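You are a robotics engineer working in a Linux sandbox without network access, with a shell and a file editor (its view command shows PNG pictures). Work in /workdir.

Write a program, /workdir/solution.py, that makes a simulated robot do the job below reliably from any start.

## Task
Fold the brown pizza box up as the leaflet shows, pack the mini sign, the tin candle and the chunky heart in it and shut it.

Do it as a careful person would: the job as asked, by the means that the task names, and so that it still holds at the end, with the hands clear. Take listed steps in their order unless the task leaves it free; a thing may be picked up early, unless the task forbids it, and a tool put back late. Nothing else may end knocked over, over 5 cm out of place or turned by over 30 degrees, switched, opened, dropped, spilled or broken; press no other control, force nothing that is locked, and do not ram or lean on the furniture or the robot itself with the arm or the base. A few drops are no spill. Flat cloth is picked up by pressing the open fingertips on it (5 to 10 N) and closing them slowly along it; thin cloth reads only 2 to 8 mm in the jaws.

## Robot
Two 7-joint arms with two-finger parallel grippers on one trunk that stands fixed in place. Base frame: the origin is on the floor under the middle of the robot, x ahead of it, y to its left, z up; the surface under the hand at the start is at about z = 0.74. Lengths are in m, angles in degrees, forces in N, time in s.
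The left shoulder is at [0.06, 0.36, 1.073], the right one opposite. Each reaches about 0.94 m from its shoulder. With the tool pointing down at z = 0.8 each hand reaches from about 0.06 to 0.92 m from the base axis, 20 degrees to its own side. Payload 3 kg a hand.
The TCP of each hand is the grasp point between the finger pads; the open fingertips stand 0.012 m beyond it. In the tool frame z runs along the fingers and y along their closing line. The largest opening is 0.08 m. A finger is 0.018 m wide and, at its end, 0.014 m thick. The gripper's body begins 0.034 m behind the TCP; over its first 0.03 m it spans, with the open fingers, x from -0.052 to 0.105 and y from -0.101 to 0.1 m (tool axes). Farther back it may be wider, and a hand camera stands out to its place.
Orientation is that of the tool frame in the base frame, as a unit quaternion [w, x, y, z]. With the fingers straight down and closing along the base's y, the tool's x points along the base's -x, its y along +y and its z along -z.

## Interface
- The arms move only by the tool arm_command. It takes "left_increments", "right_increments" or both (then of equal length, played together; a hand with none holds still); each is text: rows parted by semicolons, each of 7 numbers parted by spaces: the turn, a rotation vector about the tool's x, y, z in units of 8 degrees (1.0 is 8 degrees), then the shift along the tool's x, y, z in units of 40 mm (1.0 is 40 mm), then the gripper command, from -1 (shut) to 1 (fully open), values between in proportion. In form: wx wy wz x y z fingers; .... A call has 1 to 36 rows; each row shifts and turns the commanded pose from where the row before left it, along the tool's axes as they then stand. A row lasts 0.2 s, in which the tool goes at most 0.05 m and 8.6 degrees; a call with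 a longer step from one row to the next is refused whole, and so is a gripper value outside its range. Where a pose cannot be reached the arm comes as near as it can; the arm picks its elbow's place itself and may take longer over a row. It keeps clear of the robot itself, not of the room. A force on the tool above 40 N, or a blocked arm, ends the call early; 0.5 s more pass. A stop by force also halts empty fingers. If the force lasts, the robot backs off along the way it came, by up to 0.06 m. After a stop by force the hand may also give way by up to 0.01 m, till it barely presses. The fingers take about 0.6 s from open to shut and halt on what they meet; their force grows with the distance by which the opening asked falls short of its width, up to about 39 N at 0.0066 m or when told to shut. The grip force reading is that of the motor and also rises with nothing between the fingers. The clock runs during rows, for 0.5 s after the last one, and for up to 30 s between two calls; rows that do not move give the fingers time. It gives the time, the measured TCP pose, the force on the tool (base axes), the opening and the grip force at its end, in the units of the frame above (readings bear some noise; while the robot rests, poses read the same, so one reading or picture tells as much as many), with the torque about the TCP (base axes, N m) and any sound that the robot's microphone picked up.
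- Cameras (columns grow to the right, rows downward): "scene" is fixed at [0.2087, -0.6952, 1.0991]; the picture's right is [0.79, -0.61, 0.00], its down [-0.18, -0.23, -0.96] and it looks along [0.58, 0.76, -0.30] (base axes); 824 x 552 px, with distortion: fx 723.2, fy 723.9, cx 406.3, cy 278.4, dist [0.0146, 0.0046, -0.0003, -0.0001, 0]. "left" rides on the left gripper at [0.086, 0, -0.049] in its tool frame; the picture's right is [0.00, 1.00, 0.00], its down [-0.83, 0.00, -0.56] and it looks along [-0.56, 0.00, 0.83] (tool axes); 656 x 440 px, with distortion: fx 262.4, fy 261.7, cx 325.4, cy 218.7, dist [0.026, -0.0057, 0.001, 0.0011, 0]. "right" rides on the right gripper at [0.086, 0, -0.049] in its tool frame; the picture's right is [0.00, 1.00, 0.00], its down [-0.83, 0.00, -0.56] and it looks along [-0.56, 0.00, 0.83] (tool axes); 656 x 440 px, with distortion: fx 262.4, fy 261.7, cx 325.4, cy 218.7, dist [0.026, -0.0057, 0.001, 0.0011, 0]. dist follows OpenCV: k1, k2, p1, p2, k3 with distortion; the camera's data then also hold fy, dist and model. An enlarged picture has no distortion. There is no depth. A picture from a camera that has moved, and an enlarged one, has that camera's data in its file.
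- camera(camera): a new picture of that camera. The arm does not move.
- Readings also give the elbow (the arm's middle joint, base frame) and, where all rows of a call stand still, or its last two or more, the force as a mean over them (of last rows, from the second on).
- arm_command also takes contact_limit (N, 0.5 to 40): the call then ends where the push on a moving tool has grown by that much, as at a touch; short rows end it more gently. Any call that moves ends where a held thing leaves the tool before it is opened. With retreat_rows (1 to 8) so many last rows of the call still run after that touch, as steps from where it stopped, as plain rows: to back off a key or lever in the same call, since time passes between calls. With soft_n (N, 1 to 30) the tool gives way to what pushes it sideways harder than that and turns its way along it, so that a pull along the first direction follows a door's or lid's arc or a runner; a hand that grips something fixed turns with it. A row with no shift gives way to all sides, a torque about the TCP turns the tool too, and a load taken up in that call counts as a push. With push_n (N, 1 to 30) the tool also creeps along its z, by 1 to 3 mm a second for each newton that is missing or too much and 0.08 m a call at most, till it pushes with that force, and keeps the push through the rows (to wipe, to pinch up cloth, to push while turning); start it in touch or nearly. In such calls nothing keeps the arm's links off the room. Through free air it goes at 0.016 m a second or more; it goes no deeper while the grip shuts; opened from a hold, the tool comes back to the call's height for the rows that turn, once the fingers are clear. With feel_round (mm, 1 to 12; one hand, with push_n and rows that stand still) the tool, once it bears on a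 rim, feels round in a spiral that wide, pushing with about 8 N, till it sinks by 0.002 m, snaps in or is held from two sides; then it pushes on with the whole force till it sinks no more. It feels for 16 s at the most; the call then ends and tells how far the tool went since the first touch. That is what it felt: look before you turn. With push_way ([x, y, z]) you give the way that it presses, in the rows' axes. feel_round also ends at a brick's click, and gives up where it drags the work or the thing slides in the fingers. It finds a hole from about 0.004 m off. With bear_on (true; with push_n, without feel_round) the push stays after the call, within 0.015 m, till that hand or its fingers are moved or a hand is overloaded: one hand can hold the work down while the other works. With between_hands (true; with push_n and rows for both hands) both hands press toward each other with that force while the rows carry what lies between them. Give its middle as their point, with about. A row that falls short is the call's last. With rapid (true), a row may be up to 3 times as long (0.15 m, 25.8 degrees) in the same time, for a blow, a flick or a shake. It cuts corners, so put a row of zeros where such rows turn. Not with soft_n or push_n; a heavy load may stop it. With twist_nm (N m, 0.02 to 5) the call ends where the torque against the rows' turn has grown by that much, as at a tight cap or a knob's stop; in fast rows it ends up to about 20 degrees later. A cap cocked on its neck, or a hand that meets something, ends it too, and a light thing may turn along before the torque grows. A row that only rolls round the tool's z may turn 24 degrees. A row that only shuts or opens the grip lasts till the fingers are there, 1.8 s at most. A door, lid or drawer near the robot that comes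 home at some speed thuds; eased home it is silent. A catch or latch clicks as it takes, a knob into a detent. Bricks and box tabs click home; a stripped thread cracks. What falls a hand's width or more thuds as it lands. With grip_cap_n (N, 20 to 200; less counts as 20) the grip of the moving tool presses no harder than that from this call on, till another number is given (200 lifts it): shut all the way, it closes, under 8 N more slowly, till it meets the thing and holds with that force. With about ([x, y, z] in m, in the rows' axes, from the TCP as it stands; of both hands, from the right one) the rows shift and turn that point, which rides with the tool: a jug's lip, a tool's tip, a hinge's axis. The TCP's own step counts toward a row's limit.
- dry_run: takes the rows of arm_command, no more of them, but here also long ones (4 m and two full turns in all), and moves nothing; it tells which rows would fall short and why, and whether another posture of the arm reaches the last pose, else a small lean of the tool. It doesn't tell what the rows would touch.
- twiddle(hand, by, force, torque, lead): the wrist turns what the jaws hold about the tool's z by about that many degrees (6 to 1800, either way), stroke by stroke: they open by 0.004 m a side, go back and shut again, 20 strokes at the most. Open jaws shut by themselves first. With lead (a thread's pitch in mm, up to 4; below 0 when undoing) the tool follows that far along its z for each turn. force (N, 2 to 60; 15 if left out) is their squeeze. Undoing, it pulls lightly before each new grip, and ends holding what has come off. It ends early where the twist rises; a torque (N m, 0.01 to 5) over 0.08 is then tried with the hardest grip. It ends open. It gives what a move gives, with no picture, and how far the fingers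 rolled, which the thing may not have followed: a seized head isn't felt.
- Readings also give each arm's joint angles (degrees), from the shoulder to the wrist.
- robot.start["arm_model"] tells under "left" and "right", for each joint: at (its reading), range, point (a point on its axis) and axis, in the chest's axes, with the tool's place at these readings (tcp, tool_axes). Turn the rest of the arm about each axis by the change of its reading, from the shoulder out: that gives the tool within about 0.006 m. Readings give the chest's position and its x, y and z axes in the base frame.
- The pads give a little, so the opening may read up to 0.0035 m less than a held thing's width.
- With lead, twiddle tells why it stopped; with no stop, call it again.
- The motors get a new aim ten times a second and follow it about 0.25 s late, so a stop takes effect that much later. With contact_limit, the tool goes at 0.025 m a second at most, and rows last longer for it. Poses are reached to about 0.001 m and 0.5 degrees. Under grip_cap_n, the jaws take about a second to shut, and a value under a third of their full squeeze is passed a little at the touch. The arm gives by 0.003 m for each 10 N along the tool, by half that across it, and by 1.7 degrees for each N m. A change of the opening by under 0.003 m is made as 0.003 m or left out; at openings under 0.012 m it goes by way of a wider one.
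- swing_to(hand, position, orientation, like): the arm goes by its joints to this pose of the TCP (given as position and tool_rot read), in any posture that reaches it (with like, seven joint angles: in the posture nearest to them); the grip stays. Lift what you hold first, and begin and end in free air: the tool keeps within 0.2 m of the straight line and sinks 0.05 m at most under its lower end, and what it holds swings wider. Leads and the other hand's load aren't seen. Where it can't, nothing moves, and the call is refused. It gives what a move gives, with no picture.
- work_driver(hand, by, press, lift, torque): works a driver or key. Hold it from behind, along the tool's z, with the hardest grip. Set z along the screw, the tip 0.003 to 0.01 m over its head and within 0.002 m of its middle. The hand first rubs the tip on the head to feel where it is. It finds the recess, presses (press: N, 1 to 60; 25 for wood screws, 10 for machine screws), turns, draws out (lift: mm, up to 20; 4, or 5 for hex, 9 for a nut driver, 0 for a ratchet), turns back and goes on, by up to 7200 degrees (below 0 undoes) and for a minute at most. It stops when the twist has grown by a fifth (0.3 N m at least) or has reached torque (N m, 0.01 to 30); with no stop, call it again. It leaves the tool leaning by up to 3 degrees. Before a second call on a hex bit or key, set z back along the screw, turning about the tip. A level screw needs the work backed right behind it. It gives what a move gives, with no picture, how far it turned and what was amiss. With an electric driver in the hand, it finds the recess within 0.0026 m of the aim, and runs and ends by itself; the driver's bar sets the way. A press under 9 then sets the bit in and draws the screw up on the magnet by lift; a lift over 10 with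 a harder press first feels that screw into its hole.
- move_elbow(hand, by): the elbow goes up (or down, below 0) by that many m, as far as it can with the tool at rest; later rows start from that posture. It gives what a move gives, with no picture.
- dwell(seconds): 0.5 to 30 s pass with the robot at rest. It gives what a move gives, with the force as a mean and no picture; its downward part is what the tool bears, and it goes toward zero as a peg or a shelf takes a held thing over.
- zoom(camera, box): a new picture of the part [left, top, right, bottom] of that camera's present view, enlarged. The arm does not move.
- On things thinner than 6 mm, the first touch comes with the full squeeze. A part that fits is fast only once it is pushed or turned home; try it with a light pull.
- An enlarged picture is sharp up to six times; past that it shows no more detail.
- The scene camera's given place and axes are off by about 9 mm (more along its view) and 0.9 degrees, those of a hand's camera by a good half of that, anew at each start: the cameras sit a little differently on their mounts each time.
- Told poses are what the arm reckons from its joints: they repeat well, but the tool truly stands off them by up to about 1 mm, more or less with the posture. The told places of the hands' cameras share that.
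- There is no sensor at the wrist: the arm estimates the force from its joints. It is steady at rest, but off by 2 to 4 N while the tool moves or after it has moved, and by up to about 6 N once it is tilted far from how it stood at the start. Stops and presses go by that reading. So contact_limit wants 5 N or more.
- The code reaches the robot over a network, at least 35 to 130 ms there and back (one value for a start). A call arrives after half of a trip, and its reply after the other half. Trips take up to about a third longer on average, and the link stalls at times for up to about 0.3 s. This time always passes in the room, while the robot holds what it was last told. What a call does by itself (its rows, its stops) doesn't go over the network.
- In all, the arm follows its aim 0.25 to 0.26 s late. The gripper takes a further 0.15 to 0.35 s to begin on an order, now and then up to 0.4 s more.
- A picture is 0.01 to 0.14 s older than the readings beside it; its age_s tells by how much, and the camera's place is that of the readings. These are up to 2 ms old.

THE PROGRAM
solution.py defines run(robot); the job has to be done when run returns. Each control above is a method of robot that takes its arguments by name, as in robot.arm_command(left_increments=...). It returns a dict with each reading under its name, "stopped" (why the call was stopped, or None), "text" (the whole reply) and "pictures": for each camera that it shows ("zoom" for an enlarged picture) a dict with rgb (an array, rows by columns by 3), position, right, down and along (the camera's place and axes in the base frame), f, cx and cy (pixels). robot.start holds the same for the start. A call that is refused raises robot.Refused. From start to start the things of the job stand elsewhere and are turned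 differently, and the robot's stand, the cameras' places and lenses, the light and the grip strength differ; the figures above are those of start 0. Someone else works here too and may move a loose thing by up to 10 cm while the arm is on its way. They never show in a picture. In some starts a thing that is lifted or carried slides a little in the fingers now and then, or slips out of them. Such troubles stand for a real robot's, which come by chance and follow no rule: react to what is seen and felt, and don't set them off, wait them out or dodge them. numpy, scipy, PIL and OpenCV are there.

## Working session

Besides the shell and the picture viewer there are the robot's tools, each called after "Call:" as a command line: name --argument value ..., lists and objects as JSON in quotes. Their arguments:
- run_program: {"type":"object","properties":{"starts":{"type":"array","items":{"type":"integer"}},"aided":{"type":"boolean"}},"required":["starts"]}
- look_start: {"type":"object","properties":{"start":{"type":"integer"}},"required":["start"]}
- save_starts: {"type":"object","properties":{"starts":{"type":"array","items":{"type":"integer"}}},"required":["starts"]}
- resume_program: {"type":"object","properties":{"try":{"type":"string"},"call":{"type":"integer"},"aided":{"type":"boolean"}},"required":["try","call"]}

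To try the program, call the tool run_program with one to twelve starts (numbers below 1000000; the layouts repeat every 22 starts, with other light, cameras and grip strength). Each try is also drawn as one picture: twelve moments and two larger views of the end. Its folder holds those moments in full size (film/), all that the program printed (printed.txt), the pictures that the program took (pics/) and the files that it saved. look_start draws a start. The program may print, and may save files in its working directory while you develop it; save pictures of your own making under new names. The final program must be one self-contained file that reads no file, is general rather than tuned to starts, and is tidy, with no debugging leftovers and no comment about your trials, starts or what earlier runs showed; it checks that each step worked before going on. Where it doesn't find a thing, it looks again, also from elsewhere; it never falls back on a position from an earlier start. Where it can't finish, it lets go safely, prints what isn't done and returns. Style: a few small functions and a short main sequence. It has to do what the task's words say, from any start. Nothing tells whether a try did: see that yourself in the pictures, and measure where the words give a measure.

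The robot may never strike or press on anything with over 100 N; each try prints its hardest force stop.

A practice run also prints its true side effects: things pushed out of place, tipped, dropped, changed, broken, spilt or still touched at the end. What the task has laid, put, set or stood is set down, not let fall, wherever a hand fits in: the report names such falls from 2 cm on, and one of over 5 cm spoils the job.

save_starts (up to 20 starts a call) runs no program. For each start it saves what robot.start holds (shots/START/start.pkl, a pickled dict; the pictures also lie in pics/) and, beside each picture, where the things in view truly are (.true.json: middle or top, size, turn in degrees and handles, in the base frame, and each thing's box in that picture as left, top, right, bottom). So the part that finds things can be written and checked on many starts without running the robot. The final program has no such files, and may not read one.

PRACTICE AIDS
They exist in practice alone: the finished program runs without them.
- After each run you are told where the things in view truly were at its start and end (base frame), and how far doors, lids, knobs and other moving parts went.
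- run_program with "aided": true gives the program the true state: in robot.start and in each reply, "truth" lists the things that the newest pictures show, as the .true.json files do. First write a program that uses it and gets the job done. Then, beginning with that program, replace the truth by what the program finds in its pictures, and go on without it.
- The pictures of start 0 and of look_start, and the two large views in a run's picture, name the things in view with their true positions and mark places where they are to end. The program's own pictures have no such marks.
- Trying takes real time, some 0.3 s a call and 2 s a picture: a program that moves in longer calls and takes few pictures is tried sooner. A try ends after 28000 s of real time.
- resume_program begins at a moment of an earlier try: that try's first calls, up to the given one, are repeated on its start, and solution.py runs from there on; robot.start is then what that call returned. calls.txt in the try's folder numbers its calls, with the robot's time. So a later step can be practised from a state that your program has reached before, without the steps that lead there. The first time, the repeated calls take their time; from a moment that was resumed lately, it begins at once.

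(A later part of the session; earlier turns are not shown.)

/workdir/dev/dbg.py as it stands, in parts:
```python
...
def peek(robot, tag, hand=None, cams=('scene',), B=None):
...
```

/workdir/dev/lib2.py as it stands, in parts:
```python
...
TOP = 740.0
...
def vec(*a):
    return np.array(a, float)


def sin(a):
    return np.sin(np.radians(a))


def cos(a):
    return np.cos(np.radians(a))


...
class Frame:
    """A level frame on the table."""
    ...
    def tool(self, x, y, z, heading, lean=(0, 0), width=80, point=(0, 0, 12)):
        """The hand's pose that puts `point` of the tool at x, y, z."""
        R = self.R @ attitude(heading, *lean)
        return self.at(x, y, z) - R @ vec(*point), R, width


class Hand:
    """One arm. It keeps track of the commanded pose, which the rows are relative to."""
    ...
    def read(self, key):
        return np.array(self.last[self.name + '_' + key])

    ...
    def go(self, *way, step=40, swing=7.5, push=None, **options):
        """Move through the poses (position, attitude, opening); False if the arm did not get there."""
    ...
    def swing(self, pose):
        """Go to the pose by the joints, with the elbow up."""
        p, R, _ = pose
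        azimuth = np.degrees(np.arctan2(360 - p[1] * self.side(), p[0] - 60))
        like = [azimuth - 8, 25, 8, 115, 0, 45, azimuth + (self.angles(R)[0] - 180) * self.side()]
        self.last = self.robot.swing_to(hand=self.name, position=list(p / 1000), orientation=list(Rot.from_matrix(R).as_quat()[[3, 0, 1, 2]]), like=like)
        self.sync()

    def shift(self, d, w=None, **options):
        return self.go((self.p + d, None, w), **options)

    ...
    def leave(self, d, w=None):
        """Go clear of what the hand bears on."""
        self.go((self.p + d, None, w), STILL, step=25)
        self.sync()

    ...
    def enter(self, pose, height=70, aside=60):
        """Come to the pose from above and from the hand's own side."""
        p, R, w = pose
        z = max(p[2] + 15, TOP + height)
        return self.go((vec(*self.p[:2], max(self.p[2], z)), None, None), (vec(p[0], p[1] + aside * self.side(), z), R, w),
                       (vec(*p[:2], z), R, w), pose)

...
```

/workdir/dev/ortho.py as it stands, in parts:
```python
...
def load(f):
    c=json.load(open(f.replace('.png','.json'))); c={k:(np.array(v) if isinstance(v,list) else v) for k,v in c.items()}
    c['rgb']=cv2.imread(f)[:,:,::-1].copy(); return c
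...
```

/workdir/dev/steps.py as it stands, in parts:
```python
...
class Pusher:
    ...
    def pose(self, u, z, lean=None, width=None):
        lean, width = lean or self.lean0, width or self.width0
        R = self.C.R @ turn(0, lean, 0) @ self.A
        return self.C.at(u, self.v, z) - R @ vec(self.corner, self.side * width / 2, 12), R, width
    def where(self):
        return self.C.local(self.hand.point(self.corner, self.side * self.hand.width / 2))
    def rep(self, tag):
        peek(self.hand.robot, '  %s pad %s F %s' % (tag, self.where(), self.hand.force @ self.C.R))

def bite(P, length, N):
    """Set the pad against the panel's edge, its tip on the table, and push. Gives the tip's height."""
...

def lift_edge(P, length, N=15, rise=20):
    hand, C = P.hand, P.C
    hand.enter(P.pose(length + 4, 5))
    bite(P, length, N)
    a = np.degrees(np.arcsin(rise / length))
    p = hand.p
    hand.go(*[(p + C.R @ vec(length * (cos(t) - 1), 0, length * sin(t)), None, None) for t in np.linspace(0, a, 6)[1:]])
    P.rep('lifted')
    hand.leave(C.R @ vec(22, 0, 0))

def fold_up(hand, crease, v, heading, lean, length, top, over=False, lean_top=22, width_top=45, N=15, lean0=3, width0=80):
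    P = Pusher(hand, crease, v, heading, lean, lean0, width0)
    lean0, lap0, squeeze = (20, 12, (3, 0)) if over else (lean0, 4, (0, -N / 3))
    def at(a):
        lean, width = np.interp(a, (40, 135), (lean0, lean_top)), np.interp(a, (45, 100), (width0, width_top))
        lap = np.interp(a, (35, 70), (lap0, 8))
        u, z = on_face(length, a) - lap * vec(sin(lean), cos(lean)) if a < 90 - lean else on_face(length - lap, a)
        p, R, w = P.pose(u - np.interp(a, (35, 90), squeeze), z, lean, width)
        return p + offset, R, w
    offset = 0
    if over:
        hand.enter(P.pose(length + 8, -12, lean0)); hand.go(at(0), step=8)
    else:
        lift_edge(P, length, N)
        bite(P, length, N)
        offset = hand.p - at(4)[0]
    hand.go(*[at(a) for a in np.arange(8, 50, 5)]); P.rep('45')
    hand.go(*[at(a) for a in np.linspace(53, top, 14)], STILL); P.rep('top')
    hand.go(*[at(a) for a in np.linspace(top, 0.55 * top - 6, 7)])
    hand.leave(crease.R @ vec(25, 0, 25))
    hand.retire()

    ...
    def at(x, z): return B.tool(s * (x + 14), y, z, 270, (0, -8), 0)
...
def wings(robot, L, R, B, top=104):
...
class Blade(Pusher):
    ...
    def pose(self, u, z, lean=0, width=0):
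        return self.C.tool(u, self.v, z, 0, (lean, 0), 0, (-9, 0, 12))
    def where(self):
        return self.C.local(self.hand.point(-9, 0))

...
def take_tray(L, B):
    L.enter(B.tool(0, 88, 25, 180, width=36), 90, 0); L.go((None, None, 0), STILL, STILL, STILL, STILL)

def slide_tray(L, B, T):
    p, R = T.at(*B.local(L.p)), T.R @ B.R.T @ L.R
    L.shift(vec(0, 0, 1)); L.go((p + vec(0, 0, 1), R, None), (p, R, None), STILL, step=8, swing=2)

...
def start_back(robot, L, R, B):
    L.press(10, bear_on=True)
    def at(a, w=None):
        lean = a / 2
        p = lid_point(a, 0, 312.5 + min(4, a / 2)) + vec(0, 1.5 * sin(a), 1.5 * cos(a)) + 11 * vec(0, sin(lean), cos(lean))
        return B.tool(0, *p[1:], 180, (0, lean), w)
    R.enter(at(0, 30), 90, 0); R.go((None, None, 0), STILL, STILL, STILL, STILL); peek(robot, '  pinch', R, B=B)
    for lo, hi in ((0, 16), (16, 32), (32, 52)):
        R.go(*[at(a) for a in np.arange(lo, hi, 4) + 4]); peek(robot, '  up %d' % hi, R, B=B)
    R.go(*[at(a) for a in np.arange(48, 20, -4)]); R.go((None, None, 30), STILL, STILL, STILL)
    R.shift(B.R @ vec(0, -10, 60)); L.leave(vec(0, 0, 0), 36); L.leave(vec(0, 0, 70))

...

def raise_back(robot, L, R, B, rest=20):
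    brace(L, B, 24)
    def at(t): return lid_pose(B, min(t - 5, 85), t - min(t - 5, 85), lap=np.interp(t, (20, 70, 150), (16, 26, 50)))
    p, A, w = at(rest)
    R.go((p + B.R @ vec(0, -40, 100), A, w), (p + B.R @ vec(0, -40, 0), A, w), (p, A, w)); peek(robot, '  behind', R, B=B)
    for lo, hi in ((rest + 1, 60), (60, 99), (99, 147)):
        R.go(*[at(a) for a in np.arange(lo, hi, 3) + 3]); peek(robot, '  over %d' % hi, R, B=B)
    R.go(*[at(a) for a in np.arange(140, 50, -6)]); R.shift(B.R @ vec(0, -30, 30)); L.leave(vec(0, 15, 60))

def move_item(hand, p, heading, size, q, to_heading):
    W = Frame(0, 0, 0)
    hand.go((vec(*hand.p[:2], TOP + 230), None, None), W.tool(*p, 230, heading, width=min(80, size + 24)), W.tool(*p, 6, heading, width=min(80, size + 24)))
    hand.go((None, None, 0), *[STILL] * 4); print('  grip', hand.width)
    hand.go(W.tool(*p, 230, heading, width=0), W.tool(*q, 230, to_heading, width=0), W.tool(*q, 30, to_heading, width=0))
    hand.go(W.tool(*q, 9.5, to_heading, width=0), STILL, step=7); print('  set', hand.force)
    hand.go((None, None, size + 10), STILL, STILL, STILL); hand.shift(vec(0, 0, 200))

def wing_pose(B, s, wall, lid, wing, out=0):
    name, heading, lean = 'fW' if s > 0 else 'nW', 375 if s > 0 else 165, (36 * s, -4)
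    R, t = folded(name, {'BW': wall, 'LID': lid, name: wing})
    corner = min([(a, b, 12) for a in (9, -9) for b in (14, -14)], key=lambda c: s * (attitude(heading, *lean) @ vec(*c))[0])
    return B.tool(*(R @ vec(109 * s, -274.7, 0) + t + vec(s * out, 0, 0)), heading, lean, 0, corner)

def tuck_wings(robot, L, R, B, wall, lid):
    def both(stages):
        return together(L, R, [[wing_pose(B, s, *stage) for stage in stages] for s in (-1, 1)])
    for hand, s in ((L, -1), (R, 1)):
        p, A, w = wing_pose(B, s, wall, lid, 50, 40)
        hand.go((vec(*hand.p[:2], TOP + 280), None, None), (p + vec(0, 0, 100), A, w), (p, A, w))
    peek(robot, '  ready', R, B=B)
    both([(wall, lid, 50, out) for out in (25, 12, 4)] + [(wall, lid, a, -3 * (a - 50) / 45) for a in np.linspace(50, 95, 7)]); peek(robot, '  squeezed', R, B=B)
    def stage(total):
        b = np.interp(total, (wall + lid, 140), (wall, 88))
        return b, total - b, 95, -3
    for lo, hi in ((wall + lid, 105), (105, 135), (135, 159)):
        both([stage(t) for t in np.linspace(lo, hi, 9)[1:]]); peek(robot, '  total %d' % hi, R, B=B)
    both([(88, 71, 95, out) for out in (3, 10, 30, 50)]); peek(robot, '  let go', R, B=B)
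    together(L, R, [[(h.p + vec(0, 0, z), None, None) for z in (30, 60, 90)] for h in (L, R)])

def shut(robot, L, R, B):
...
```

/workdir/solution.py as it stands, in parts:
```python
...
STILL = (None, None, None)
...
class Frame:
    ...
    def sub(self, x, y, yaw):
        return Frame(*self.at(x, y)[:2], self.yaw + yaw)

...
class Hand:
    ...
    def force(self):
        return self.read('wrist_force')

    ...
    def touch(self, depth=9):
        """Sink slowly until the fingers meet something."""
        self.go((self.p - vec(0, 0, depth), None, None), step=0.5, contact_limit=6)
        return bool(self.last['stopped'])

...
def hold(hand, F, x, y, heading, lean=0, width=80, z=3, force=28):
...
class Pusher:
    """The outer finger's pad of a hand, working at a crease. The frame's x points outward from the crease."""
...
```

Call:
resume_program --try "066_start6" --call 168 --aided true

```text
start 6: the program ran to its end; ended at 407 s after 100 calls; force stops 1, the hardest at 40 N; side effects: none; picture: runs/077_start6/film.png
truly, at the start (base frame, m): brown pizza box middle [0.574, 0.095, 0.741], turned -177.0 degrees; mini sign middle [0.618, -0.327, 0.751], turned -92.0 degrees; brown pizza box inside top [0.574, 0.094, 0.743], turned -177.0 degrees; tin candle middle [0.844, -0.317, 0.756], turned -105.0 degrees; chunky heart middle [0.659, 0.348, 0.75], turned 83.0 degrees; brown pizza box front wall middle [0.567, 0.211, 0.741], turned to -0.0 degrees (shut 90.0, open 0.0); brown pizza box wall top middle [0.566, 0.238, 0.741], turned to -0.0 degrees (shut 90.0, open 0.0); brown pizza box inner wall middle [0.564, 0.265, 0.741], turned to 0.0 degrees (shut 90.0, open 0.0); brown pizza box left front ear middle [0.678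, 0.219, 0.741], turned to -0.0 degrees (shut 90.0, open 0.0); brown pizza box left side middle [0.684, 0.102, 0.741], turned to 0.0 degrees (shut 90.0, open 0.0); brown pizza box right front ear middle [0.457, 0.206, 0.741], turned to -0.0 degrees (shut 90.0, open 0.0); brown pizza box right lid wing middle [0.486, -0.139, 0.741], turned to 0.0 degrees (shut 90.0, open 0.0); brown pizza box right side middle [0.463, 0.089, 0.741], turned to -0.0 degrees (shut 90.0, open 0.0); brown pizza box lid flap middle [0.593, -0.236, 0.741], turned to 0.0 degrees (shut 90.0, open 0.0); brown pizza box lid middle [0.587, -0.131, 0.741], turned to 0.0 degrees (shut 90.0, open 0.0); brown pizza box back wall middle [0.58, -0.02, 0.741], turned to -0.0 degrees (shut 90.0, open 0.0)
truly, at the end (base frame, m): brown pizza box middle [0.548, 0.103, 0.741], turned 177.0 degrees; mini sign middle [0.618, -0.327, 0.751], turned -92.0 degrees; brown pizza box inside top [0.548, 0.101, 0.743], turned 177.0 degrees; tin candle middle [0.844, -0.317, 0.756], turned -105.0 degrees; chunky heart middle [0.659, 0.348, 0.75], turned 83.0 degrees; brown pizza box wall top middle [0.553, 0.191, 0.79], turned to 90.1 degrees (shut 90.0, open 0.0); brown pizza box front wall middle [0.553, 0.194, 0.766], turned to 89.4 degrees (shut 90.0, open 0.0); brown pizza box inner wall middle [0.553, 0.187, 0.766], turned to 89.0 degrees (shut 90.0, open 0.0); brown pizza box right front ear middle [0.496, 0.194, 0.766], turned to 89.6 degrees (shut 90.0, open 0.0); brown pizza box left front ear middle [0.611, 0.188, 0.766], turned to 89.6 degrees (shut 90.0, open 0.0); brown pizza box lid flap middle [0.53, -0.206, 0.79], turned to 86.7 degrees (shut 90.0, open 0.0); brown pizza box right side middle [0.461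, 0.108, 0.766], turned to 89.3 degrees (shut 90.0, open 0.0); brown pizza box left side middle [0.635, 0.098, 0.766], turned to 89.3 degrees (shut 90.0, open 0.0); brown pizza box lid middle [0.535, -0.122, 0.759], turned to -1.6 degrees (shut 90.0, open 0.0); brown pizza box right lid wing middle [0.441, -0.118, 0.774], turned to 48.2 degrees (shut 90.0, open 0.0); brown pizza box left lid wing middle [0.635, -0.13, 0.764], turned to 12.3 degrees (shut 90.0, open 0.0)
truly, parts that move: brown pizza box front wall turns from 90 (shut) to 0 (open) degrees: -0 at the start, -0 to 90.5 on the way, 89.4 at the end; brown pizza box wall top turns from 90 (shut) to 0 (open) degrees: -0 at the start, -0 to 91.2 on the way, 90.1 at the end; brown pizza box inner wall turns from 90 (shut) to 0 (open) degrees: 0 at the start, 0 to 102 on the way, 89 at the end; brown pizza box left front ear turns from 90 (shut) to 0 (open) degrees: -0 at the start, -0 to 89.6 on the way, 89.6 at the end; brown pizza box left side turns from 90 (shut) to 0 (open) degrees: 0 at the start, 0 to 89.4 on the way, 89.3 at the end; brown pizza box right front ear turns from 90 (shut) to 0 (open) degrees: -0 at the start, -0 to 90.2 on the way, 89.6 at the end; brown pizza box right lid wing turns from 90 (shut) to 0 (open) degrees: 0 at the start, 0 to 95.9 on the way, 48.2 at the end; brown pizza box right side turns from 90 (shut) to 0 (open) degrees: -0 at the start, -0 to 89.4 on the way, 89.3 at the end
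WT=91 IW=88 | 543.7 103.7 -2.8  
  met [ -19.4 -203.5    7.2] [0.9 0.2 0.5]
  hold [ -19.2 -203.7    6.5] [-2.7  3.6 28.2]
  met [  43.4 -272.     1. ] [-1.2  1.4  0.5]
  touch 1.0 [  43.5 -272.     1. ] [-1.5  1.4  0.6]
  bite [  37.1 -274.4    3.4] [14.6  0.7  0.1]
  lifted pad [  25.3 -271.9   20.8] F [-0.5  1.6 -1. ] | fS=89 nS=89 | 545.2 102.3 -3.7  
  met [  43.7 -272.     0.7] [-1.4  0.5  2.7]
  touch 0.7 [  43.8 -272.     0.8] [-1.1  0.8  1.7]
  bite [  35.2 -273.5    3.1] [14.   1.4 -0.5]
  45 pad [  18.5 -271.6   27.7] F [ 0.2  1.7 -0.6] | fW=12 | 546.7 101.3 -4.3  
  top pad [ -11.3 -271.6   35.6] F [-0.7  1.2  0.2] |  | 546.7 101.3 -4.3  
far wing |  | 546.8 101.6 -4.3  
  met [  17.9 -167.     6.6] [0.3 0.4 1.6]
  hold [  17.9 -167.     6.2] [-3.8  0.6 27.8]
  45 pad [ 24.6 271.   16.8] F [ 5.2 -0.1 -4.1] | nW=42 | 546.2 101.3 -3.7  
  top pad [ -4.2 270.4  32.2] F [ 5.6 -0.4 -0.9] | nW=96 | 546.2 101.3 -3.7  
near wing | nW=48 | 546.0 101.8 -3.9  
  met [  -0.1 -178.9    6.3] [-0.9 -0.2 -0.6]
  hold [  -0.1 -179.     5.9] [-6.3  1.9 28.6]
  met [43.2 24.9  0.5] [0.4 0.8 1.1]
  touch 0.5 [43.2 25.   0.6] [-1.   0.3  1.1]
  bite [38.1 26.8  0.4] [14.7  1.9 -0.7]
  lifted pad [32.5 27.2 21.3] F [15.9  0.7  5.2] | FLAP=32 | 546.0 103.3 -3.7  
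  met [43.7 24.9  0.6] [0.2 1.1 0. ]
  touch 0.6 [43.6 25.   0.7] [-1.2  0.1  0. ]
  bite [36.4 26.4  0.9] [14.9  1.9  1.1]
  45 pad [19.3 26.4 27. ] F [ 3.5 -0.8  0.7] | FLAP=55 | 545.6 104.1 -3.4  
  top pad [-34.3  25.9  13. ] F [ 2.3 -2.7  4.6] | FLAP=167 | 546.1 104.1 -3.3  
flap | fFE=90 | 545.6 104.4 -3.5  
taken | IW=90 | 545.6 103.4 -3.5  
  pinch | FLAP=90 | 546.4 103.2 -3.4  | tip [   0.7 -312.6   13.7] F [-0.2  1.2  1.8] w 2.5
  up 16 | FW=90 LID=6 FLAP=82 | 546.3 101.4 -3.6 2 | tip [  -0.1 -305.6   74.9] F [ 0.8  3.4 -2.6] w 2.5
  up 32 | LID=12 FLAP=73 | 546.6 101.7 -3.6 2 | tip [  -0.1 -280.4  131.3] F [ 0.1  0.5 -1.6] w 2.5
  up 52 | LID=13 FLAP=62 | 547.1 101.9 -3.5 2 | tip [   0.1 -226.1  188.9] F [ 0.4  0.2 -2.3] w 2.5
started | FW=89 LID=-2 FLAP=79 | 547.5 102.4 -3.1  
[-0.1 87.8 52.8] [-3.4 -0.2 25. ]
  behind | FLAP=115 | 547.7 102.2 -3.3  | tip [   0.6 -306.3   53.7] F [ 0.  -0.2  0.7] w 0.0
  over 60 | BW=9 FLAP=87 | 548.0 102.4 -3.4  | tip [   0.4 -207.8  165.1] F [-0.9  1.7 -1.2] w 0.0
  over 99 |  | 548.0 102.4 -3.4  | tip [  0.3 -84.3 183.2] F [-0.   0.5 -0.8] w 0.0
  over 147 |  | 548.0 102.2 -3.2  | tip [  0.3  -1.5 114.3] F [-1.1  0.6  1.2] w 0.0
raised |  | 547.9 102.9 -3.3
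```

```bash
cd /workdir
python - <<'E'
s=open('dev/steps.py').read()
i=s.index('def lift_edge'); j=s.index('def fold_up')
s=s[:i]+'''def lift_edge(P, length, N=15, rise=21):
    hand, C = P.hand, P.C
    hand.enter(P.pose(length + 4, 5))
    for attempt in range(3):
        z = bite(P, length, N + 2 * attempt)
        (u, _, z1), p = P.where(), hand.p
        a0, a = np.degrees(np.arcsin(np.clip([(z1 - z) / length, rise / length], 0, 1)))
        hand.go(*[(p + C.R @ vec(length * (cos(t) - cos(a0)), 0, length * (sin(t) - sin(a0))), None, None) for t in np.linspace(a0, a, 9)[1:]], push=C.R @ vec(-N - 2 * attempt, 0, 0))
        lost = u + length * (cos(a) - 1) - P.where()[0]
        P.rep('lifted, lost %.1f' % lost)
        hand.leave(C.R @ vec(22 + max(lost, 0), 0, 0))
        if lost < 4:
            return True
        hand.go(P.pose(length + 4, 12))

'''+s[j:]
s=s.replace("((0, 16), (16, 32), (32, 52))","((0, 16), (16, 40), (40, 68))").replace("np.arange(48, 20, -4)","np.arange(62, 16, -4)").replace("lean = a / 2","lean = a * 0.47")
s=s.replace("rest=20):","rest=15):").replace("(20, 70, 150), (16, 26, 50)","(20, 150), (26, 50)")
s=s.replace("""    R.shift(B.R @ vec(0, -10, 60)); L.leave""","""    R.shift(B.R @ vec(0, -10, 60)); peek(robot, '  rest', cams=('scene', 'right')); L.leave""")
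open('dev/steps.py','w').write(s)
E
sh dev/mk <<'E'
def run(robot):
    L,R=Hand(robot,'left'),Hand(robot,'right')
    B,A=peek(robot,'start')
    B=wings(robot,L,R,B)
    take_tray(L,B); B,A=peek(robot,'taken')
    start_back(robot,L,R,B); B,A=peek(robot,'started')
    raise_back(robot,L,R,B); B,A=peek(robot,'raised',cams=('scene','right'))
E
```

```text
(no output)
```

Call:
resume_program --try "066_start6" --call 168 --aided true

```text
start 6: the program ran to its end; ended at 434 s after 119 calls; force stops 0; side effects: none; picture: runs/078_start6/film.png
truly, at the start (base frame, m): brown pizza box middle [0.574, 0.095, 0.741], turned -177.0 degrees; mini sign middle [0.618, -0.327, 0.751], turned -92.0 degrees; brown pizza box inside top [0.574, 0.094, 0.743], turned -177.0 degrees; tin candle middle [0.844, -0.317, 0.756], turned -105.0 degrees; chunky heart middle [0.659, 0.348, 0.75], turned 83.0 degrees; brown pizza box front wall middle [0.567, 0.211, 0.741], turned to -0.0 degrees (shut 90.0, open 0.0); brown pizza box wall top middle [0.566, 0.238, 0.741], turned to -0.0 degrees (shut 90.0, open 0.0); brown pizza box inner wall middle [0.564, 0.265, 0.741], turned to 0.0 degrees (shut 90.0, open 0.0); brown pizza box left front ear middle [0.678, 0.219, 0.741], turned to -0.0 degrees (shut 90.0, open 0.0); brown pizza box left side middle [0.684, 0.102, 0.741], turned to 0.0 degrees (shut 90.0, open 0.0); brown pizza box right front ear middle [0.457, 0.206, 0.741], turned to -0.0 degrees (shut 90.0, open 0.0); brown pizza box right lid wing middle [0.486, -0.139, 0.741], turned to 0.0 degrees (shut 90.0, open 0.0); brown pizza box right side middle [0.463, 0.089, 0.741], turned to -0.0 degrees (shut 90.0, open 0.0); brown pizza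 box lid flap middle [0.593, -0.236, 0.741], turned to 0.0 degrees (shut 90.0, open 0.0); brown pizza box lid middle [0.587, -0.131, 0.741], turned to 0.0 degrees (shut 90.0, open 0.0); brown pizza box back wall middle [0.58, -0.02, 0.741], turned to -0.0 degrees (shut 90.0, open 0.0)
truly, at the end (base frame, m): brown pizza box middle [0.549, 0.101, 0.741], turned 175.0 degrees; mini sign middle [0.618, -0.327, 0.751], turned -92.0 degrees; tin candle middle [0.844, -0.317, 0.756], turned -105.0 degrees; chunky heart middle [0.659, 0.348, 0.75], turned 83.0 degrees; brown pizza box lid flap middle [0.534, -0.087, 0.937], turned to 86.9 degrees (shut 90.0, open 0.0); brown pizza box wall top middle [0.556, 0.189, 0.79], turned to 90.0 degrees (shut 90.0, open 0.0); brown pizza box front wall middle [0.557, 0.192, 0.766], turned to 89.4 degrees (shut 90.0, open 0.0); brown pizza box inner wall middle [0.556, 0.185, 0.766], turned to 89.2 degrees (shut 90.0, open 0.0); brown pizza box lid middle [0.536, -0.065, 0.85], turned to 22.1 degrees (shut 90.0, open 0.0); brown pizza box right lid wing middle [0.44, -0.049, 0.859], turned to 38.8 degrees (shut 90.0, open 0.0); brown pizza box left lid wing middle [0.633, -0.064, 0.859], turned to 41.2 degrees (shut 90.0, open 0.0); brown pizza box right side middle [0.463, 0.108, 0.766], turned to 89.2 degrees (shut 90.0, open 0.0); brown pizza box left side middle [0.636, 0.094, 0.766], turned to 89.2 degrees (shut 90.0, open 0.0); brown pizza box back wall middle [0.541, -0.009, 0.757], turned to 41.1 degrees (shut 90.0, open 0.0); brown pizza box right back ear middle [0.483, 0.017, 0.766], turned to 89.0 degrees (shut 90.0, open 0.0); brown pizza box left back ear middle [0.602, 0.008, 0.766], turned to 90.5 degrees (shut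 90.0, open 0.0)
truly, parts that move: brown pizza box front wall turns from 90 (shut) to 0 (open) degrees: -0 at the start, -0 to 90.5 on the way, 89.4 at the end; brown pizza box wall top turns from 90 (shut) to 0 (open) degrees: -0 at the start, -0 to 91.1 on the way, 90 at the end; brown pizza box inner wall turns from 90 (shut) to 0 (open) degrees: 0 at the start, 0 to 89.7 on the way, 89.2 at the end; brown pizza box left front ear turns from 90 (shut) to 0 (open) degrees: -0 at the start, -0 to 90 on the way, 89.6 at the end; brown pizza box left side turns from 90 (shut) to 0 (open) degrees: 0 at the start, 0 to 89.4 on the way, 89.2 at the end; brown pizza box right front ear turns from 90 (shut) to 0 (open) degrees: -0 at the start, -0 to -0 on the way, -0 at the end; brown pizza box right lid wing turns from 90 (shut) to 0 (open) degrees: 0 at the start, -0.2 to 98.8 on the way, 38.8 at the end; brown pizza box right side turns from 90 (shut) to 0 (open) degrees: -0 at the start, -0 to 89.3 on the way, 89.2 at the end
ch 0.8 [  43.5 -271.9    0.9] [-1.3  1.3  2.3]
  bite [  33.  -272.9    4.5] [16.8  1.9  0.1]
  lifted, lost 2.2 pad [  24.9 -272.8   22.4] F [13.1  0.2  2. ] | fW=39 | 548.1 100.0 -5.2  
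  met [  43.6 -270.7    0.9] [-0.7  1.  -0.1]
  touch 0.9 [  44.2 -271.4    1.1] [-0.5  1.1  0.4]
  bite [  31.  -270.5    5.2] [14.7  4.8  2. ]
  45 pad [  15.1 -270.6   26.7] F [ 3.3  3.6 -2.5] | fW=58 | 548.6 99.8 -5.3  
  top pad [ -14.3 -271.2   36.2] F [ 3.6  2.  -1.2] | fW=104 | 548.6 99.8 -5.3  
far wing | fW=53 | 548.4 100.0 -5.3  
  met [  18.7 -166.9    6.7] [0.5 0.5 0.1]
  hold [  18.6 -166.6    6.3] [-3.8  2.9 28.1]
  45 pad [ 23.9 270.3  18.6] F [ 4.7 -0.6 -5.7] | LID=1 nW=44 | 548.1 100.0 -5.2  
  top pad [ -5.  270.3  33.6] F [ 5.2 -1.8  1.7] | LID=0 nW=99 | 548.0 100.3 -5.0  
near wing | nW=50 | 548.0 100.6 -5.0  
  met [  -0.5 -178.3    6.5] [-0.2  0.1  0. ]
  hold [  -0.5 -178.3    5.7] [-5.1  1.7 27.5]
  met [42.8 25.2  0.4] [-0.3  0.7 -0.3]
  touch 0.4 [42.7 25.3  0.5] [-0.7 -0.5 -0.3]
  bite [38.2 26.6  1.1] [15.4  0.5  1.8]
  lifted, lost -0.3 pad [32.3 26.6 22.1] F [11.8  0.3  3.6] | FLAP=32 | 547.9 102.0 -4.8  
  met [43.5 24.5  0.4] [0.  0.8 0.6]
  touch 0.4 [42.7 25.6  0.6] [-1.   0.  -1.3]
  bite [36.4 25.9  0.8] [15.3 -1.2  2.7]
  45 pad [20.4 25.8 26.4] F [ 5.3 -0.9  0.8] | FLAP=53 | 547.8 102.8 -4.5  
  top pad [-33.7  25.1  12.6] F [ 1.  -0.3  4.9] | FLAP=166 | 548.1 102.8 -4.6  
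flap | FLAP=87 | 547.2 103.2 -4.5  
taken | IW=90 | 547.0 102.4 -4.4  
  pinch | FLAP=90 | 547.9 101.9 -4.6  | tip [  -0.5 -312.7   12.6] F [0.4 1.  0.3] w 2.5
  up 16 | FW=90 LID=6 FLAP=81 | 548.0 100.4 -4.3 2 | tip [  -0.2 -305.8   74.4] F [ 0.7  4.2 -2.3] w 2.5
  up 40 | LID=13 FLAP=67 | 548.3 100.7 -4.3 2 | tip [   0.7 -261.5  156.2] F [ 0.4 -0.3 -1.8] w 2.5
  up 68 | FLAP=52 | 548.2 100.9 -4.5 2 | tip [  -0.1 -171.5  219.9] F [ 0.2 -0.9 -2. ] w 2.5
  rest | FW=90 LID=-1 FLAP=81 | 547.9 100.9 -4.6  
started | WT=90 | 547.9 101.2 -4.6  
[-0.1 88.  53.2] [-4.6  1.  22.9]
  behind | BW=17 FLAP=115 | 548.4 101.0 -4.7  | tip [   0.3 -306.9   25.6] F [ 0.2 -0.8 -0.5] w 0.0
  over 60 | BW=52 LID=9 FLAP=87 | 548.6 101.0 -4.7  | tip [  -0.9 -201.3  157.9] F [-1.4 -0.3 -0.5] w 0.0
  over 99 | FW=90 BW=86 LID=10 | 549.0 101.0 -4.5 1 | tip [ -0.8 -86.4 178.5] F [-1.1  1.2  0.1] w 0.0
  over 147 | fBE=92 nBE=92 FW=90 BW=91 LID=54 fW=38 nW=38 | 549.2 101.0 -4.7  | tip [ -1.   -1.7 118.6] F [-1.5  0.9  3.8] w 0.0
raised | fBE=90 nBE=89 BW=41 LID=22 fW=41 | 549.2 101.0 -4.7
```

```bash
cd /workdir && head -20 runs/078_start6/printed.txt | cut -c1-150; tail -2 runs/078_start6/calls.txt; ls shots/6 shots/6/pics; python - <<'E'
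import json
for t in json.load(open('shots/6/pics/000_left.true.json')):
    if not t['name'].startswith('brown'): print(t)
E
```

```text
start | fFE=90 fBE=90 nBE=89 FW=89 WT=91 IW=88 | 543.7 103.7 -2.8  
  met [ -19.4 -203.5    7.2] [0.9 0.2 0.5]
  hold [ -19.2 -203.7    6.5] [-2.7  3.6 28.2]
  met [  43.4 -272.     1. ] [-1.2  1.4  0.5]
  touch 1.0 [  43.5 -272.     1. ] [-1.5  1.4  0.6]
  bite [  37.1 -274.4    3.4] [14.6  0.7  0.1]
  lifted, lost 20.8 pad [  10.4 -272.3   19.6] F [-0.1  2.3 -1.1] | fS=89 nS=89 | 545.2 102.3 -3.7  
  met [  44.3 -271.1    1. ] [-0.4  1.8  1.9]
  touch 1.0 [  44.3 -271.1    1. ] [0.1 2.3 0.6]
  bite [  34.8 -273.8    3.6] [14.7  2.1 -1.1]
  lifted, lost 6.6 pad [  22.3 -271.8   19.1] F [-0.   0.9  0.4] | fW=6 | 547.1 101.1 -4.6  
  met [  43.4 -271.9    0.8] [-1.7  0.9  3.1]
  touch 0.8 [  43.5 -271.9    0.9] [-1.3  1.3  2.3]
  bite [  33.  -272.9    4.5] [16.8  1.9  0.1]
  lifted, lost 2.2 pad [  24.9 -272.8   22.4] F [13.1  0.2  2. ] | fW=39 | 548.1 100.0 -5.2  
  met [  43.6 -270.7    0.9] [-0.7  1.  -0.1]
  touch 0.9 [  44.2 -271.4    1.1] [-0.5  1.1  0.4]
  bite [  31.  -270.5    5.2] [14.7  4.8  2. ]
  45 pad [  15.1 -270.6   26.7] F [ 3.3  3.6 -2.5] | fW=58 | 548.6 99.8 -5.3  
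  top pad [ -14.3 -271.2   36.2] F [ 3.6  2.  -1.2] | fW=104 | 548.6 99.8 -5.3  
286 433.6 s camera
287 433.7 s camera
shots/6:
pics
start.pkl

shots/6/pics:
000_left.json
000_left.png
000_left.true.json
000_right.json
000_right.png
000_right.true.json
000_scene.json
000_scene.png
000_scene.true.jsonTraceback (most recent call last):
  File "<stdin>", line 3, in <module>
TypeError: string indices must be integers, not 'str'
```

```bash
cd /workdir && cp runs/078_start6/solution.py /tmp/s78.py && sh dev/mk <<'E'
def run(robot):
    L,R=Hand(robot,'left'),Hand(robot,'right')
    B,A=peek(robot,'start')
    hold(L, B, -20, -203, 141, 22, 60)
    def ang():
        return [t['now'] for t in robot.camera(camera='scene')['truth'] if 'left lid wing' in t['name']]
    for lean0,lv,down in ((3,18,0),(0,18,0),(3,18,1),(-2,18,0)):
        B,A=peek(robot,'var')
        P=Pusher(R,B.sub(82,0,0),-271,270,lv,lean0+1e-3)
        R.enter(P.pose(44.3,5)); R.touch(); z=P.where()[2]; R.shift(vec(0,0,0.3))
        s='%s met %.1f'%((lean0,lv,down),z)
        for N in (5,14):
            if down and N>5: R.go(*[(R.p+B.R@vec(-1,0,-0.5)*k,None,None) for k in (1,2,3)])
            else: R.go(*[STILL]*6,push=B.R@vec(-N,0,0))
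            s+='\n   N %s F %s a %s'%(P.where(),R.force@B.R,ang())
        for k in range(3):
            R.shift(B.R@vec(-0.2,0,2)); s+='\n   up %s F %s a %s'%(P.where(),R.force@B.R,ang())
        print(s); R.leave(B.R@vec(15,0,5))
E
```

```text
(no output)
```

Call:
resume_program --try "066_start6" --call 168 --aided true

```text
start 6: the program ran to its end; ended at 302 s after 64 calls; force stops 0; side effects: shipper lid is still touched; picture: runs/079_start6/film.png
truly, at the start (base frame, m): brown pizza box middle [0.574, 0.095, 0.741], turned -177.0 degrees; mini sign middle [0.618, -0.327, 0.751], turned -92.0 degrees; brown pizza box inside top [0.574, 0.094, 0.743], turned -177.0 degrees; tin candle middle [0.844, -0.317, 0.756], turned -105.0 degrees; chunky heart middle [0.659, 0.348, 0.75], turned 83.0 degrees; brown pizza box front wall middle [0.567, 0.211, 0.741], turned to -0.0 degrees (shut 90.0, open 0.0); brown pizza box wall top middle [0.566, 0.238, 0.741], turned to -0.0 degrees (shut 90.0, open 0.0); brown pizza box inner wall middle [0.564, 0.265, 0.741], turned to 0.0 degrees (shut 90.0, open 0.0); brown pizza box left front ear middle [0.678, 0.219, 0.741], turned to -0.0 degrees (shut 90.0, open 0.0); brown pizza box left side middle [0.684, 0.102, 0.741], turned to 0.0 degrees (shut 90.0, open 0.0); brown pizza box right front ear middle [0.457, 0.206, 0.741], turned to -0.0 degrees (shut 90.0, open 0.0); brown pizza box right lid wing middle [0.486, -0.139, 0.741], turned to 0.0 degrees (shut 90.0, open 0.0); brown pizza box right side middle [0.463, 0.089, 0.741], turned to -0.0 degrees (shut 90.0, open 0.0); brown pizza box lid flap middle [0.593, -0.236, 0.741], turned to 0.0 degrees (shut 90.0, open 0.0);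 brown pizza box lid middle [0.587, -0.131, 0.741], turned to 0.0 degrees (shut 90.0, open 0.0); brown pizza box back wall middle [0.58, -0.02, 0.741], turned to -0.0 degrees (shut 90.0, open 0.0)
truly, at the end (base frame, m): brown pizza box middle [0.546, 0.102, 0.742], turned 176.0 degrees; mini sign middle [0.618, -0.327, 0.751], turned -92.0 degrees; brown pizza box inside top [0.545, 0.1, 0.743], turned 176.0 degrees; tin candle middle [0.844, -0.317, 0.756], turned -105.0 degrees; chunky heart middle [0.659, 0.348, 0.75], turned 83.0 degrees; brown pizza box lid middle [0.531, -0.124, 0.741], turned to 0.2 degrees (shut 90.0, open 0.0); brown pizza box left lid wing middle [0.631, -0.133, 0.742], turned to 0.5 degrees (shut 90.0, open 0.0); brown pizza box right lid wing middle [0.43, -0.121, 0.742], turned to 0.5 degrees (shut 90.0, open 0.0); brown pizza box back wall middle [0.538, -0.013, 0.741], turned to -0.1 degrees (shut 90.0, open 0.0); brown pizza box lid flap middle [0.524, -0.229, 0.742], turned to 0.3 degrees (shut 90.0, open 0.0); brown pizza box right back ear middle [0.48, 0.017, 0.766], turned to 89.0 degrees (shut 90.0, open 0.0); brown pizza box left back ear middle [0.6, 0.01, 0.766], turned to 90.3 degrees (shut 90.0, open 0.0); brown pizza box right side middle [0.459, 0.108, 0.766], turned to 89.2 degrees (shut 90.0, open 0.0); brown pizza box left side middle [0.632, 0.097, 0.766], turned to 89.3 degrees (shut 90.0, open 0.0); brown pizza box inner wall middle [0.551, 0.187, 0.766], turned to 88.3 degrees (shut 90.0, open 0.0); brown pizza box wall top middle [0.551, 0.19, 0.79], turned to 90.8 degrees (shut 90.0, open 0.0)
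truly, parts that move: brown pizza box front wall turns from 90 (shut) to 0 (open) degrees: -0 at the start, -0 to 89.4 on the way, 89.4 at the end; brown pizza box wall top turns from 90 (shut) to 0 (open) degrees: -0 at the start, -0 to 90.9 on the way, 90.8 at the end; brown pizza box inner wall turns from 90 (shut) to 0 (open) degrees: 0 at the start, 0 to 88.3 on the way, 88.3 at the end; brown pizza box left front ear turns from 90 (shut) to 0 (open) degrees: -0 at the start, -0 to 89.6 on the way, 89.6 at the end; brown pizza box left side turns from 90 (shut) to 0 (open) degrees: 0 at the start, 0 to 89.4 on the way, 89.3 at the end; brown pizza box right front ear turns from 90 (shut) to 0 (open) degrees: -0 at the start, -0 to -0 on the way, -0 at the end; brown pizza box right lid wing turns from 90 (shut) to 0 (open) degrees: 0 at the start, 0 to 0.5 on the way, 0.5 at the end; brown pizza box right side turns from 90 (shut) to 0 (open) degrees: -0 at the start, -0 to 89.3 on the way, 89.2 at the end
start | fFE=90 fBE=90 nBE=89 FW=89 WT=91 IW=88 | 543.7 103.7 -2.8  
  met [ -19.4 -203.5    7.2] [0.9 0.2 0.5]
  hold [ -19.2 -203.7    6.5] [-2.7  3.6 28.2]
var | fS=89 nS=89 | 543.7 103.6 -3.0  
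(3, 18, 0) met 1.0
   N [  40.1 -272.1    1.2] F [ 4.9  1.1 -0.1] a [0.7]
   N [  38.3 -273.7    2.6] F [13.2  0.7 -0.8] a [2.6]
   up [  38.1 -273.8    3.8] F [13.5 -0.7 -0.7] a [4.6]
   up [  37.9 -274.     6.5] F [12.7 -1.2 -2.3] a [8.1]
   up [  37.5 -274.2    7.9] F [12.9 -1.4 -4.3] a [10.7]
var |  | 545.0 102.6 -3.7  
(0, 18, 0) met 3.0
   N [  34.9 -270.6    3.1] F [1.5 1.9 1. ] a [0.0]
   N [  15.3 -271.2    3.6] F [0.  0.8 0.7] a [0.0]
   up [  14.9 -271.     4.8] F [-0.2  1.4 -1. ] a [0.1]
   up [  14.4 -270.9    7.3] F [-0.1  1.4 -0.2] a [0.1]
   up [  14.4 -271.3    8.9] F [ 0.7  1.7 -1.5] a [0.1]
var |  | 545.1 102.6 -3.5  
(3, 18, 1) met 1.1
   N [  39.8 -271.9    1.4] F [4.2 1.5 0.4] a [0.7]
   N [  39.5 -271.8    1.2] F [10.4  1.  -0.6] a [0.5]
   up [  39.  -272.6    3. ] F [10.   1.7 -1.4] a [2.8]
   up [  38.9 -272.6    5.2] F [10.5  1.5 -2.3] a [5.8]
   up [  38.5 -273.     6.6] F [ 9.4  2.2 -1.9] a [8.1]
var |  | 545.7 102.3 -3.6  
(-2, 18, 0) met 5.7
   N [  37.2 -270.9    6.1] F [-0.3  1.8  1.8] a [0.5]
   N [  19.5 -270.7    6.5] F [0.8 1.9 1.3] a [0.5]
   up [  19.  -270.6    7.3] F [ 0.3  2.1 -0.9] a [0.5]
   up [  19.4 -270.7    9.8] F [-1.1  1.5 -1.3] a [0.5]
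   up [  18.8 -270.1   12. ] F [-1.6  1.2 -0.8] a [0.5]
```

```bash
cd /workdir
python - <<'E'
s=open('dev/steps.py').read()
s=s.replace("(99, 147)","(99, 138)").replace("np.arange(140, 50, -6)","np.arange(132, 44, -6)")
s=s.replace("both([(wall, lid, 50, out) for out in (25, 12, 4)] + [(wall, lid, a, -3 * (a - 50) / 45) for a in np.linspace(50, 95, 7)])","both([(wall, lid, 40, out) for out in (25, 12, 4)] + [(wall, lid, a, -3 * (a - 40) / 55) for a in np.linspace(40, 95, 8)])").replace("wing_pose(B, s, wall, lid, 50, 40)","wing_pose(B, s, wall, lid, 40, 40)")
open('dev/steps.py','w').write(s)
E
sh dev/mk <<'E'
def run(robot):
    L,R=Hand(robot,'left'),Hand(robot,'right')
    B,A=peek(robot,'start')
    R.go((vec(*R.p[:2],TOP+250),None,None)); R.swing(Frame(0,0,0).tool(600,-330,250,270,width=0))
    take_tray(L,B); B,A=peek(robot,'taken')
    slide_tray(L,B,Frame(530,40,-60)); L.leave(vec(0,0,0),36); L.leave(vec(0,0,120)); B,A=peek(robot,'slid')
    L.go(Frame(0,0,0).tool(659,348,150,83)); robot.camera(camera='left')
    move_item(R,(618,-327),268,50,B.at(38,22)[:2],270+B.yaw); peek(robot,'sign')
    move_item(R,(844,-317),270,53,B.at(-40,30)[:2],360+B.yaw); peek(robot,'candle')
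    R.go(Frame(0,0,0).tool(600,-250,250,300))
    move_item(L,(659,348),83,54,B.at(-22,-43)[:2],90+B.yaw); B,A=peek(robot,'heart',cams=('scene','left'))
    tuck_wings(robot,L,R,B,41,22); B,A=peek(robot,'wings in',cams=('scene','left'))
    shut(robot,L,R,B)
E
```

```text
(no output)
```

Call:
resume_program --try "078_start6" --call 287 --aided true

```text
start 6: the program ran to its end; ended at 567 s after 70 calls; force stops 0; side effects: none; picture: runs/080_start6/film.png
truly, at the start (base frame, m): brown pizza box middle [0.574, 0.095, 0.741], turned -177.0 degrees; mini sign middle [0.618, -0.327, 0.751], turned -92.0 degrees; brown pizza box inside top [0.574, 0.094, 0.743], turned -177.0 degrees; tin candle middle [0.844, -0.317, 0.756], turned -105.0 degrees; chunky heart middle [0.659, 0.348, 0.75], turned 83.0 degrees; brown pizza box front wall middle [0.567, 0.211, 0.741], turned to -0.0 degrees (shut 90.0, open 0.0); brown pizza box wall top middle [0.566, 0.238, 0.741], turned to -0.0 degrees (shut 90.0, open 0.0); brown pizza box inner wall middle [0.564, 0.265, 0.741], turned to 0.0 degrees (shut 90.0, open 0.0); brown pizza box left front ear middle [0.678, 0.219, 0.741], turned to -0.0 degrees (shut 90.0, open 0.0); brown pizza box left side middle [0.684, 0.102, 0.741], turned to 0.0 degrees (shut 90.0, open 0.0); brown pizza box right front ear middle [0.457, 0.206, 0.741], turned to -0.0 degrees (shut 90.0, open 0.0); brown pizza box right lid wing middle [0.486, -0.139, 0.741], turned to 0.0 degrees (shut 90.0, open 0.0); brown pizza box right side middle [0.463, 0.089, 0.741], turned to -0.0 degrees (shut 90.0, open 0.0); brown pizza box lid flap middle [0.593, -0.236, 0.741], turned to 0.0 degrees (shut 90.0, open 0.0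); brown pizza box lid middle [0.587, -0.131, 0.741], turned to 0.0 degrees (shut 90.0, open 0.0); brown pizza box back wall middle [0.58, -0.02, 0.741], turned to -0.0 degrees (shut 90.0, open 0.0)
truly, at the end (base frame, m): brown pizza box middle [0.537, 0.037, 0.741], turned 120.0 degrees; mini sign middle [0.573, 0.018, 0.754], turned -150.0 degrees; brown pizza box inside top [0.536, 0.036, 0.743], turned 120.0 degrees; tin candle middle [0.538, 0.091, 0.759], turned -74.0 degrees; brown pizza box wall top middle [0.614, 0.081, 0.79], turned to 89.1 degrees (shut 90.0, open 0.0); brown pizza box lid middle [0.533, 0.035, 0.786], turned to 91.7 degrees (shut 90.0, open 0.0); brown pizza box front wall middle [0.617, 0.083, 0.766], turned to 89.4 degrees (shut 90.0, open 0.0); brown pizza box inner wall middle [0.611, 0.079, 0.766], turned to 90.1 degrees (shut 90.0, open 0.0); brown pizza box lid flap middle [0.608, 0.077, 0.763], turned to 88.6 degrees (shut 90.0, open 0.0); brown pizza box left lid wing middle [0.576, -0.036, 0.767], turned to 87.7 degrees (shut 90.0, open 0.0); brown pizza box left side middle [0.58, -0.038, 0.766], turned to 89.4 degrees (shut 90.0, open 0.0); brown pizza box right lid wing middle [0.494, 0.108, 0.767], turned to 87.7 degrees (shut 90.0, open 0.0); brown pizza box back wall middle [0.458, -0.008, 0.766], turned to 90.5 degrees (shut 90.0, open 0.0); brown pizza box right side middle [0.494, 0.113, 0.766], turned to 89.4 degrees (shut 90.0, open 0.0); box leaflet middle [0.935, -0.007, 0.873], turned -84.0 degrees
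truly, parts that move: brown pizza box front wall turns from 90 (shut) to 0 (open) degrees: -0 at the start, -0 to 90.5 on the way, 89.4 at the end; brown pizza box wall top turns from 90 (shut) to 0 (open) degrees: -0 at the start, -0 to 91.1 on the way, 89.1 at the end; brown pizza box inner wall turns from 90 (shut) to 0 (open) degrees: 0 at the start, 0 to 90.6 on the way, 90.1 at the end; brown pizza box left front ear turns from 90 (shut) to 0 (open) degrees: -0 at the start, -0 to 90 on the way, 89.6 at the end; brown pizza box left side turns from 90 (shut) to 0 (open) degrees: 0 at the start, 0 to 89.4 on the way, 89.4 at the end; brown pizza box right front ear turns from 90 (shut) to 0 (open) degrees: -0 at the start, -0 to -0 on the way, -0 at the end; brown pizza box right lid wing turns from 90 (shut) to 0 (open) degrees: 0 at the start, -0.2 to 98.8 on the way, 87.7 at the end; brown pizza box right side turns from 90 (shut) to 0 (open) degrees: -0 at the start, -0 to 89.4 on the way, 89.4 at the end
start | fS=89 nS=89 fBE=90 nBE=89 FW=89 WT=90 IW=89 BW=41 LID=22 fW=41 nW=39 FLAP=87 | 549.2 101.0 -4.7  
taken | IW=91 | 549.0 100.0 -4.5  
slid | WT=89 | 531.0 39.0 -60.0  
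  grip 49.3
  set [-3.2 -1.5 15.6]
   SHORT right [ 1.  -0.   8.7]
   SHORT right [ 3.  -3.9 -8.1]
sign | BW=40 | 535.0 35.4 -60.9  
  grip 52.699999999999996
  set [ 0.   1.7 -0.4]
candle |  | 536.0 35.6 -60.9  
  grip 48.800000000000004
  set [ 0.   0.2 -0.7]
heart |  | 536.0 35.6 -60.9  
  ready |  | 536.0 35.6 -60.9  | tip [ 152.3 -186.7  153.2] F [-3.7  0.3  0.3] w 0.0
  squeezed | fW=97 nW=94 | 535.4 35.7 -60.6  | tip [  88.9 -176.2  158.3] F [3.5 0.2 0.3] w 0.0
  total 105 | BW=65 LID=38 fW=96 | 537.4 37.0 -60.5  | tip [ 89.  -60.7 162. ] F [ 1.2 -1.7  1.4] w 0.0
  total 135 | LID=50 | 537.0 36.4 -60.9  | tip [ 89.    7.3 118.9] F [ 2.1 -1.8  1.7] w 0.0
  total 159 | nBE=90 BW=90 LID=67 | 534.6 35.0 -61.4  | tip [89.  31.5 65.7] F [ 0.7 -0.8  0.8] w 0.0
  let go | fW=87 nW=87 | 534.0 35.4 -60.9  | tip [139.7  31.4  65.1] F [-3.5 -1.   0.7] w 0.0
wings in |  | 534.0 35.4 -60.9  
  164 | LID=73 | 535.2 35.8 -60.6  | tip [19.6 17.  83.2] F [-1.2  2.2  2.5] w 0.0
  pushed | FLAP=109 | 535.6 36.0 -60.5  | tip [-29.4  84.5  62.6] F [-0.   4.3 -2. ] w 0.0
  171 | LID=79 FLAP=128 | 537.0 37.0 -60.4  | tip [19.3 20.8 72. ] F [-1.2 -1.5  8.1] w 0.0
  L away | LID=81 FLAP=96 | 537.0 37.0 -60.4  | tip [-30.2 137.8 126.3] F [ 0.1  0.  -3.2] w 0.0
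  182 | LID=92 FLAP=89 | 537.2 37.2 -60.2  | tip [19.3 21.7 50.2] F [ 0.1 -3.5 13.1] w 0.0
[]
  eased |  | 537.2 37.2 -60.2  | tip [19.4 21.9 53.8] F [-1.3 -0.5 -0.6] w 0.0
  eased |  | 537.2 37.2 -60.2  | tip [ 20.   22.3 143.8] F [-1.   0.8 -0.2] w 0.0
  later |  | 537.2 37.2 -60.2
```

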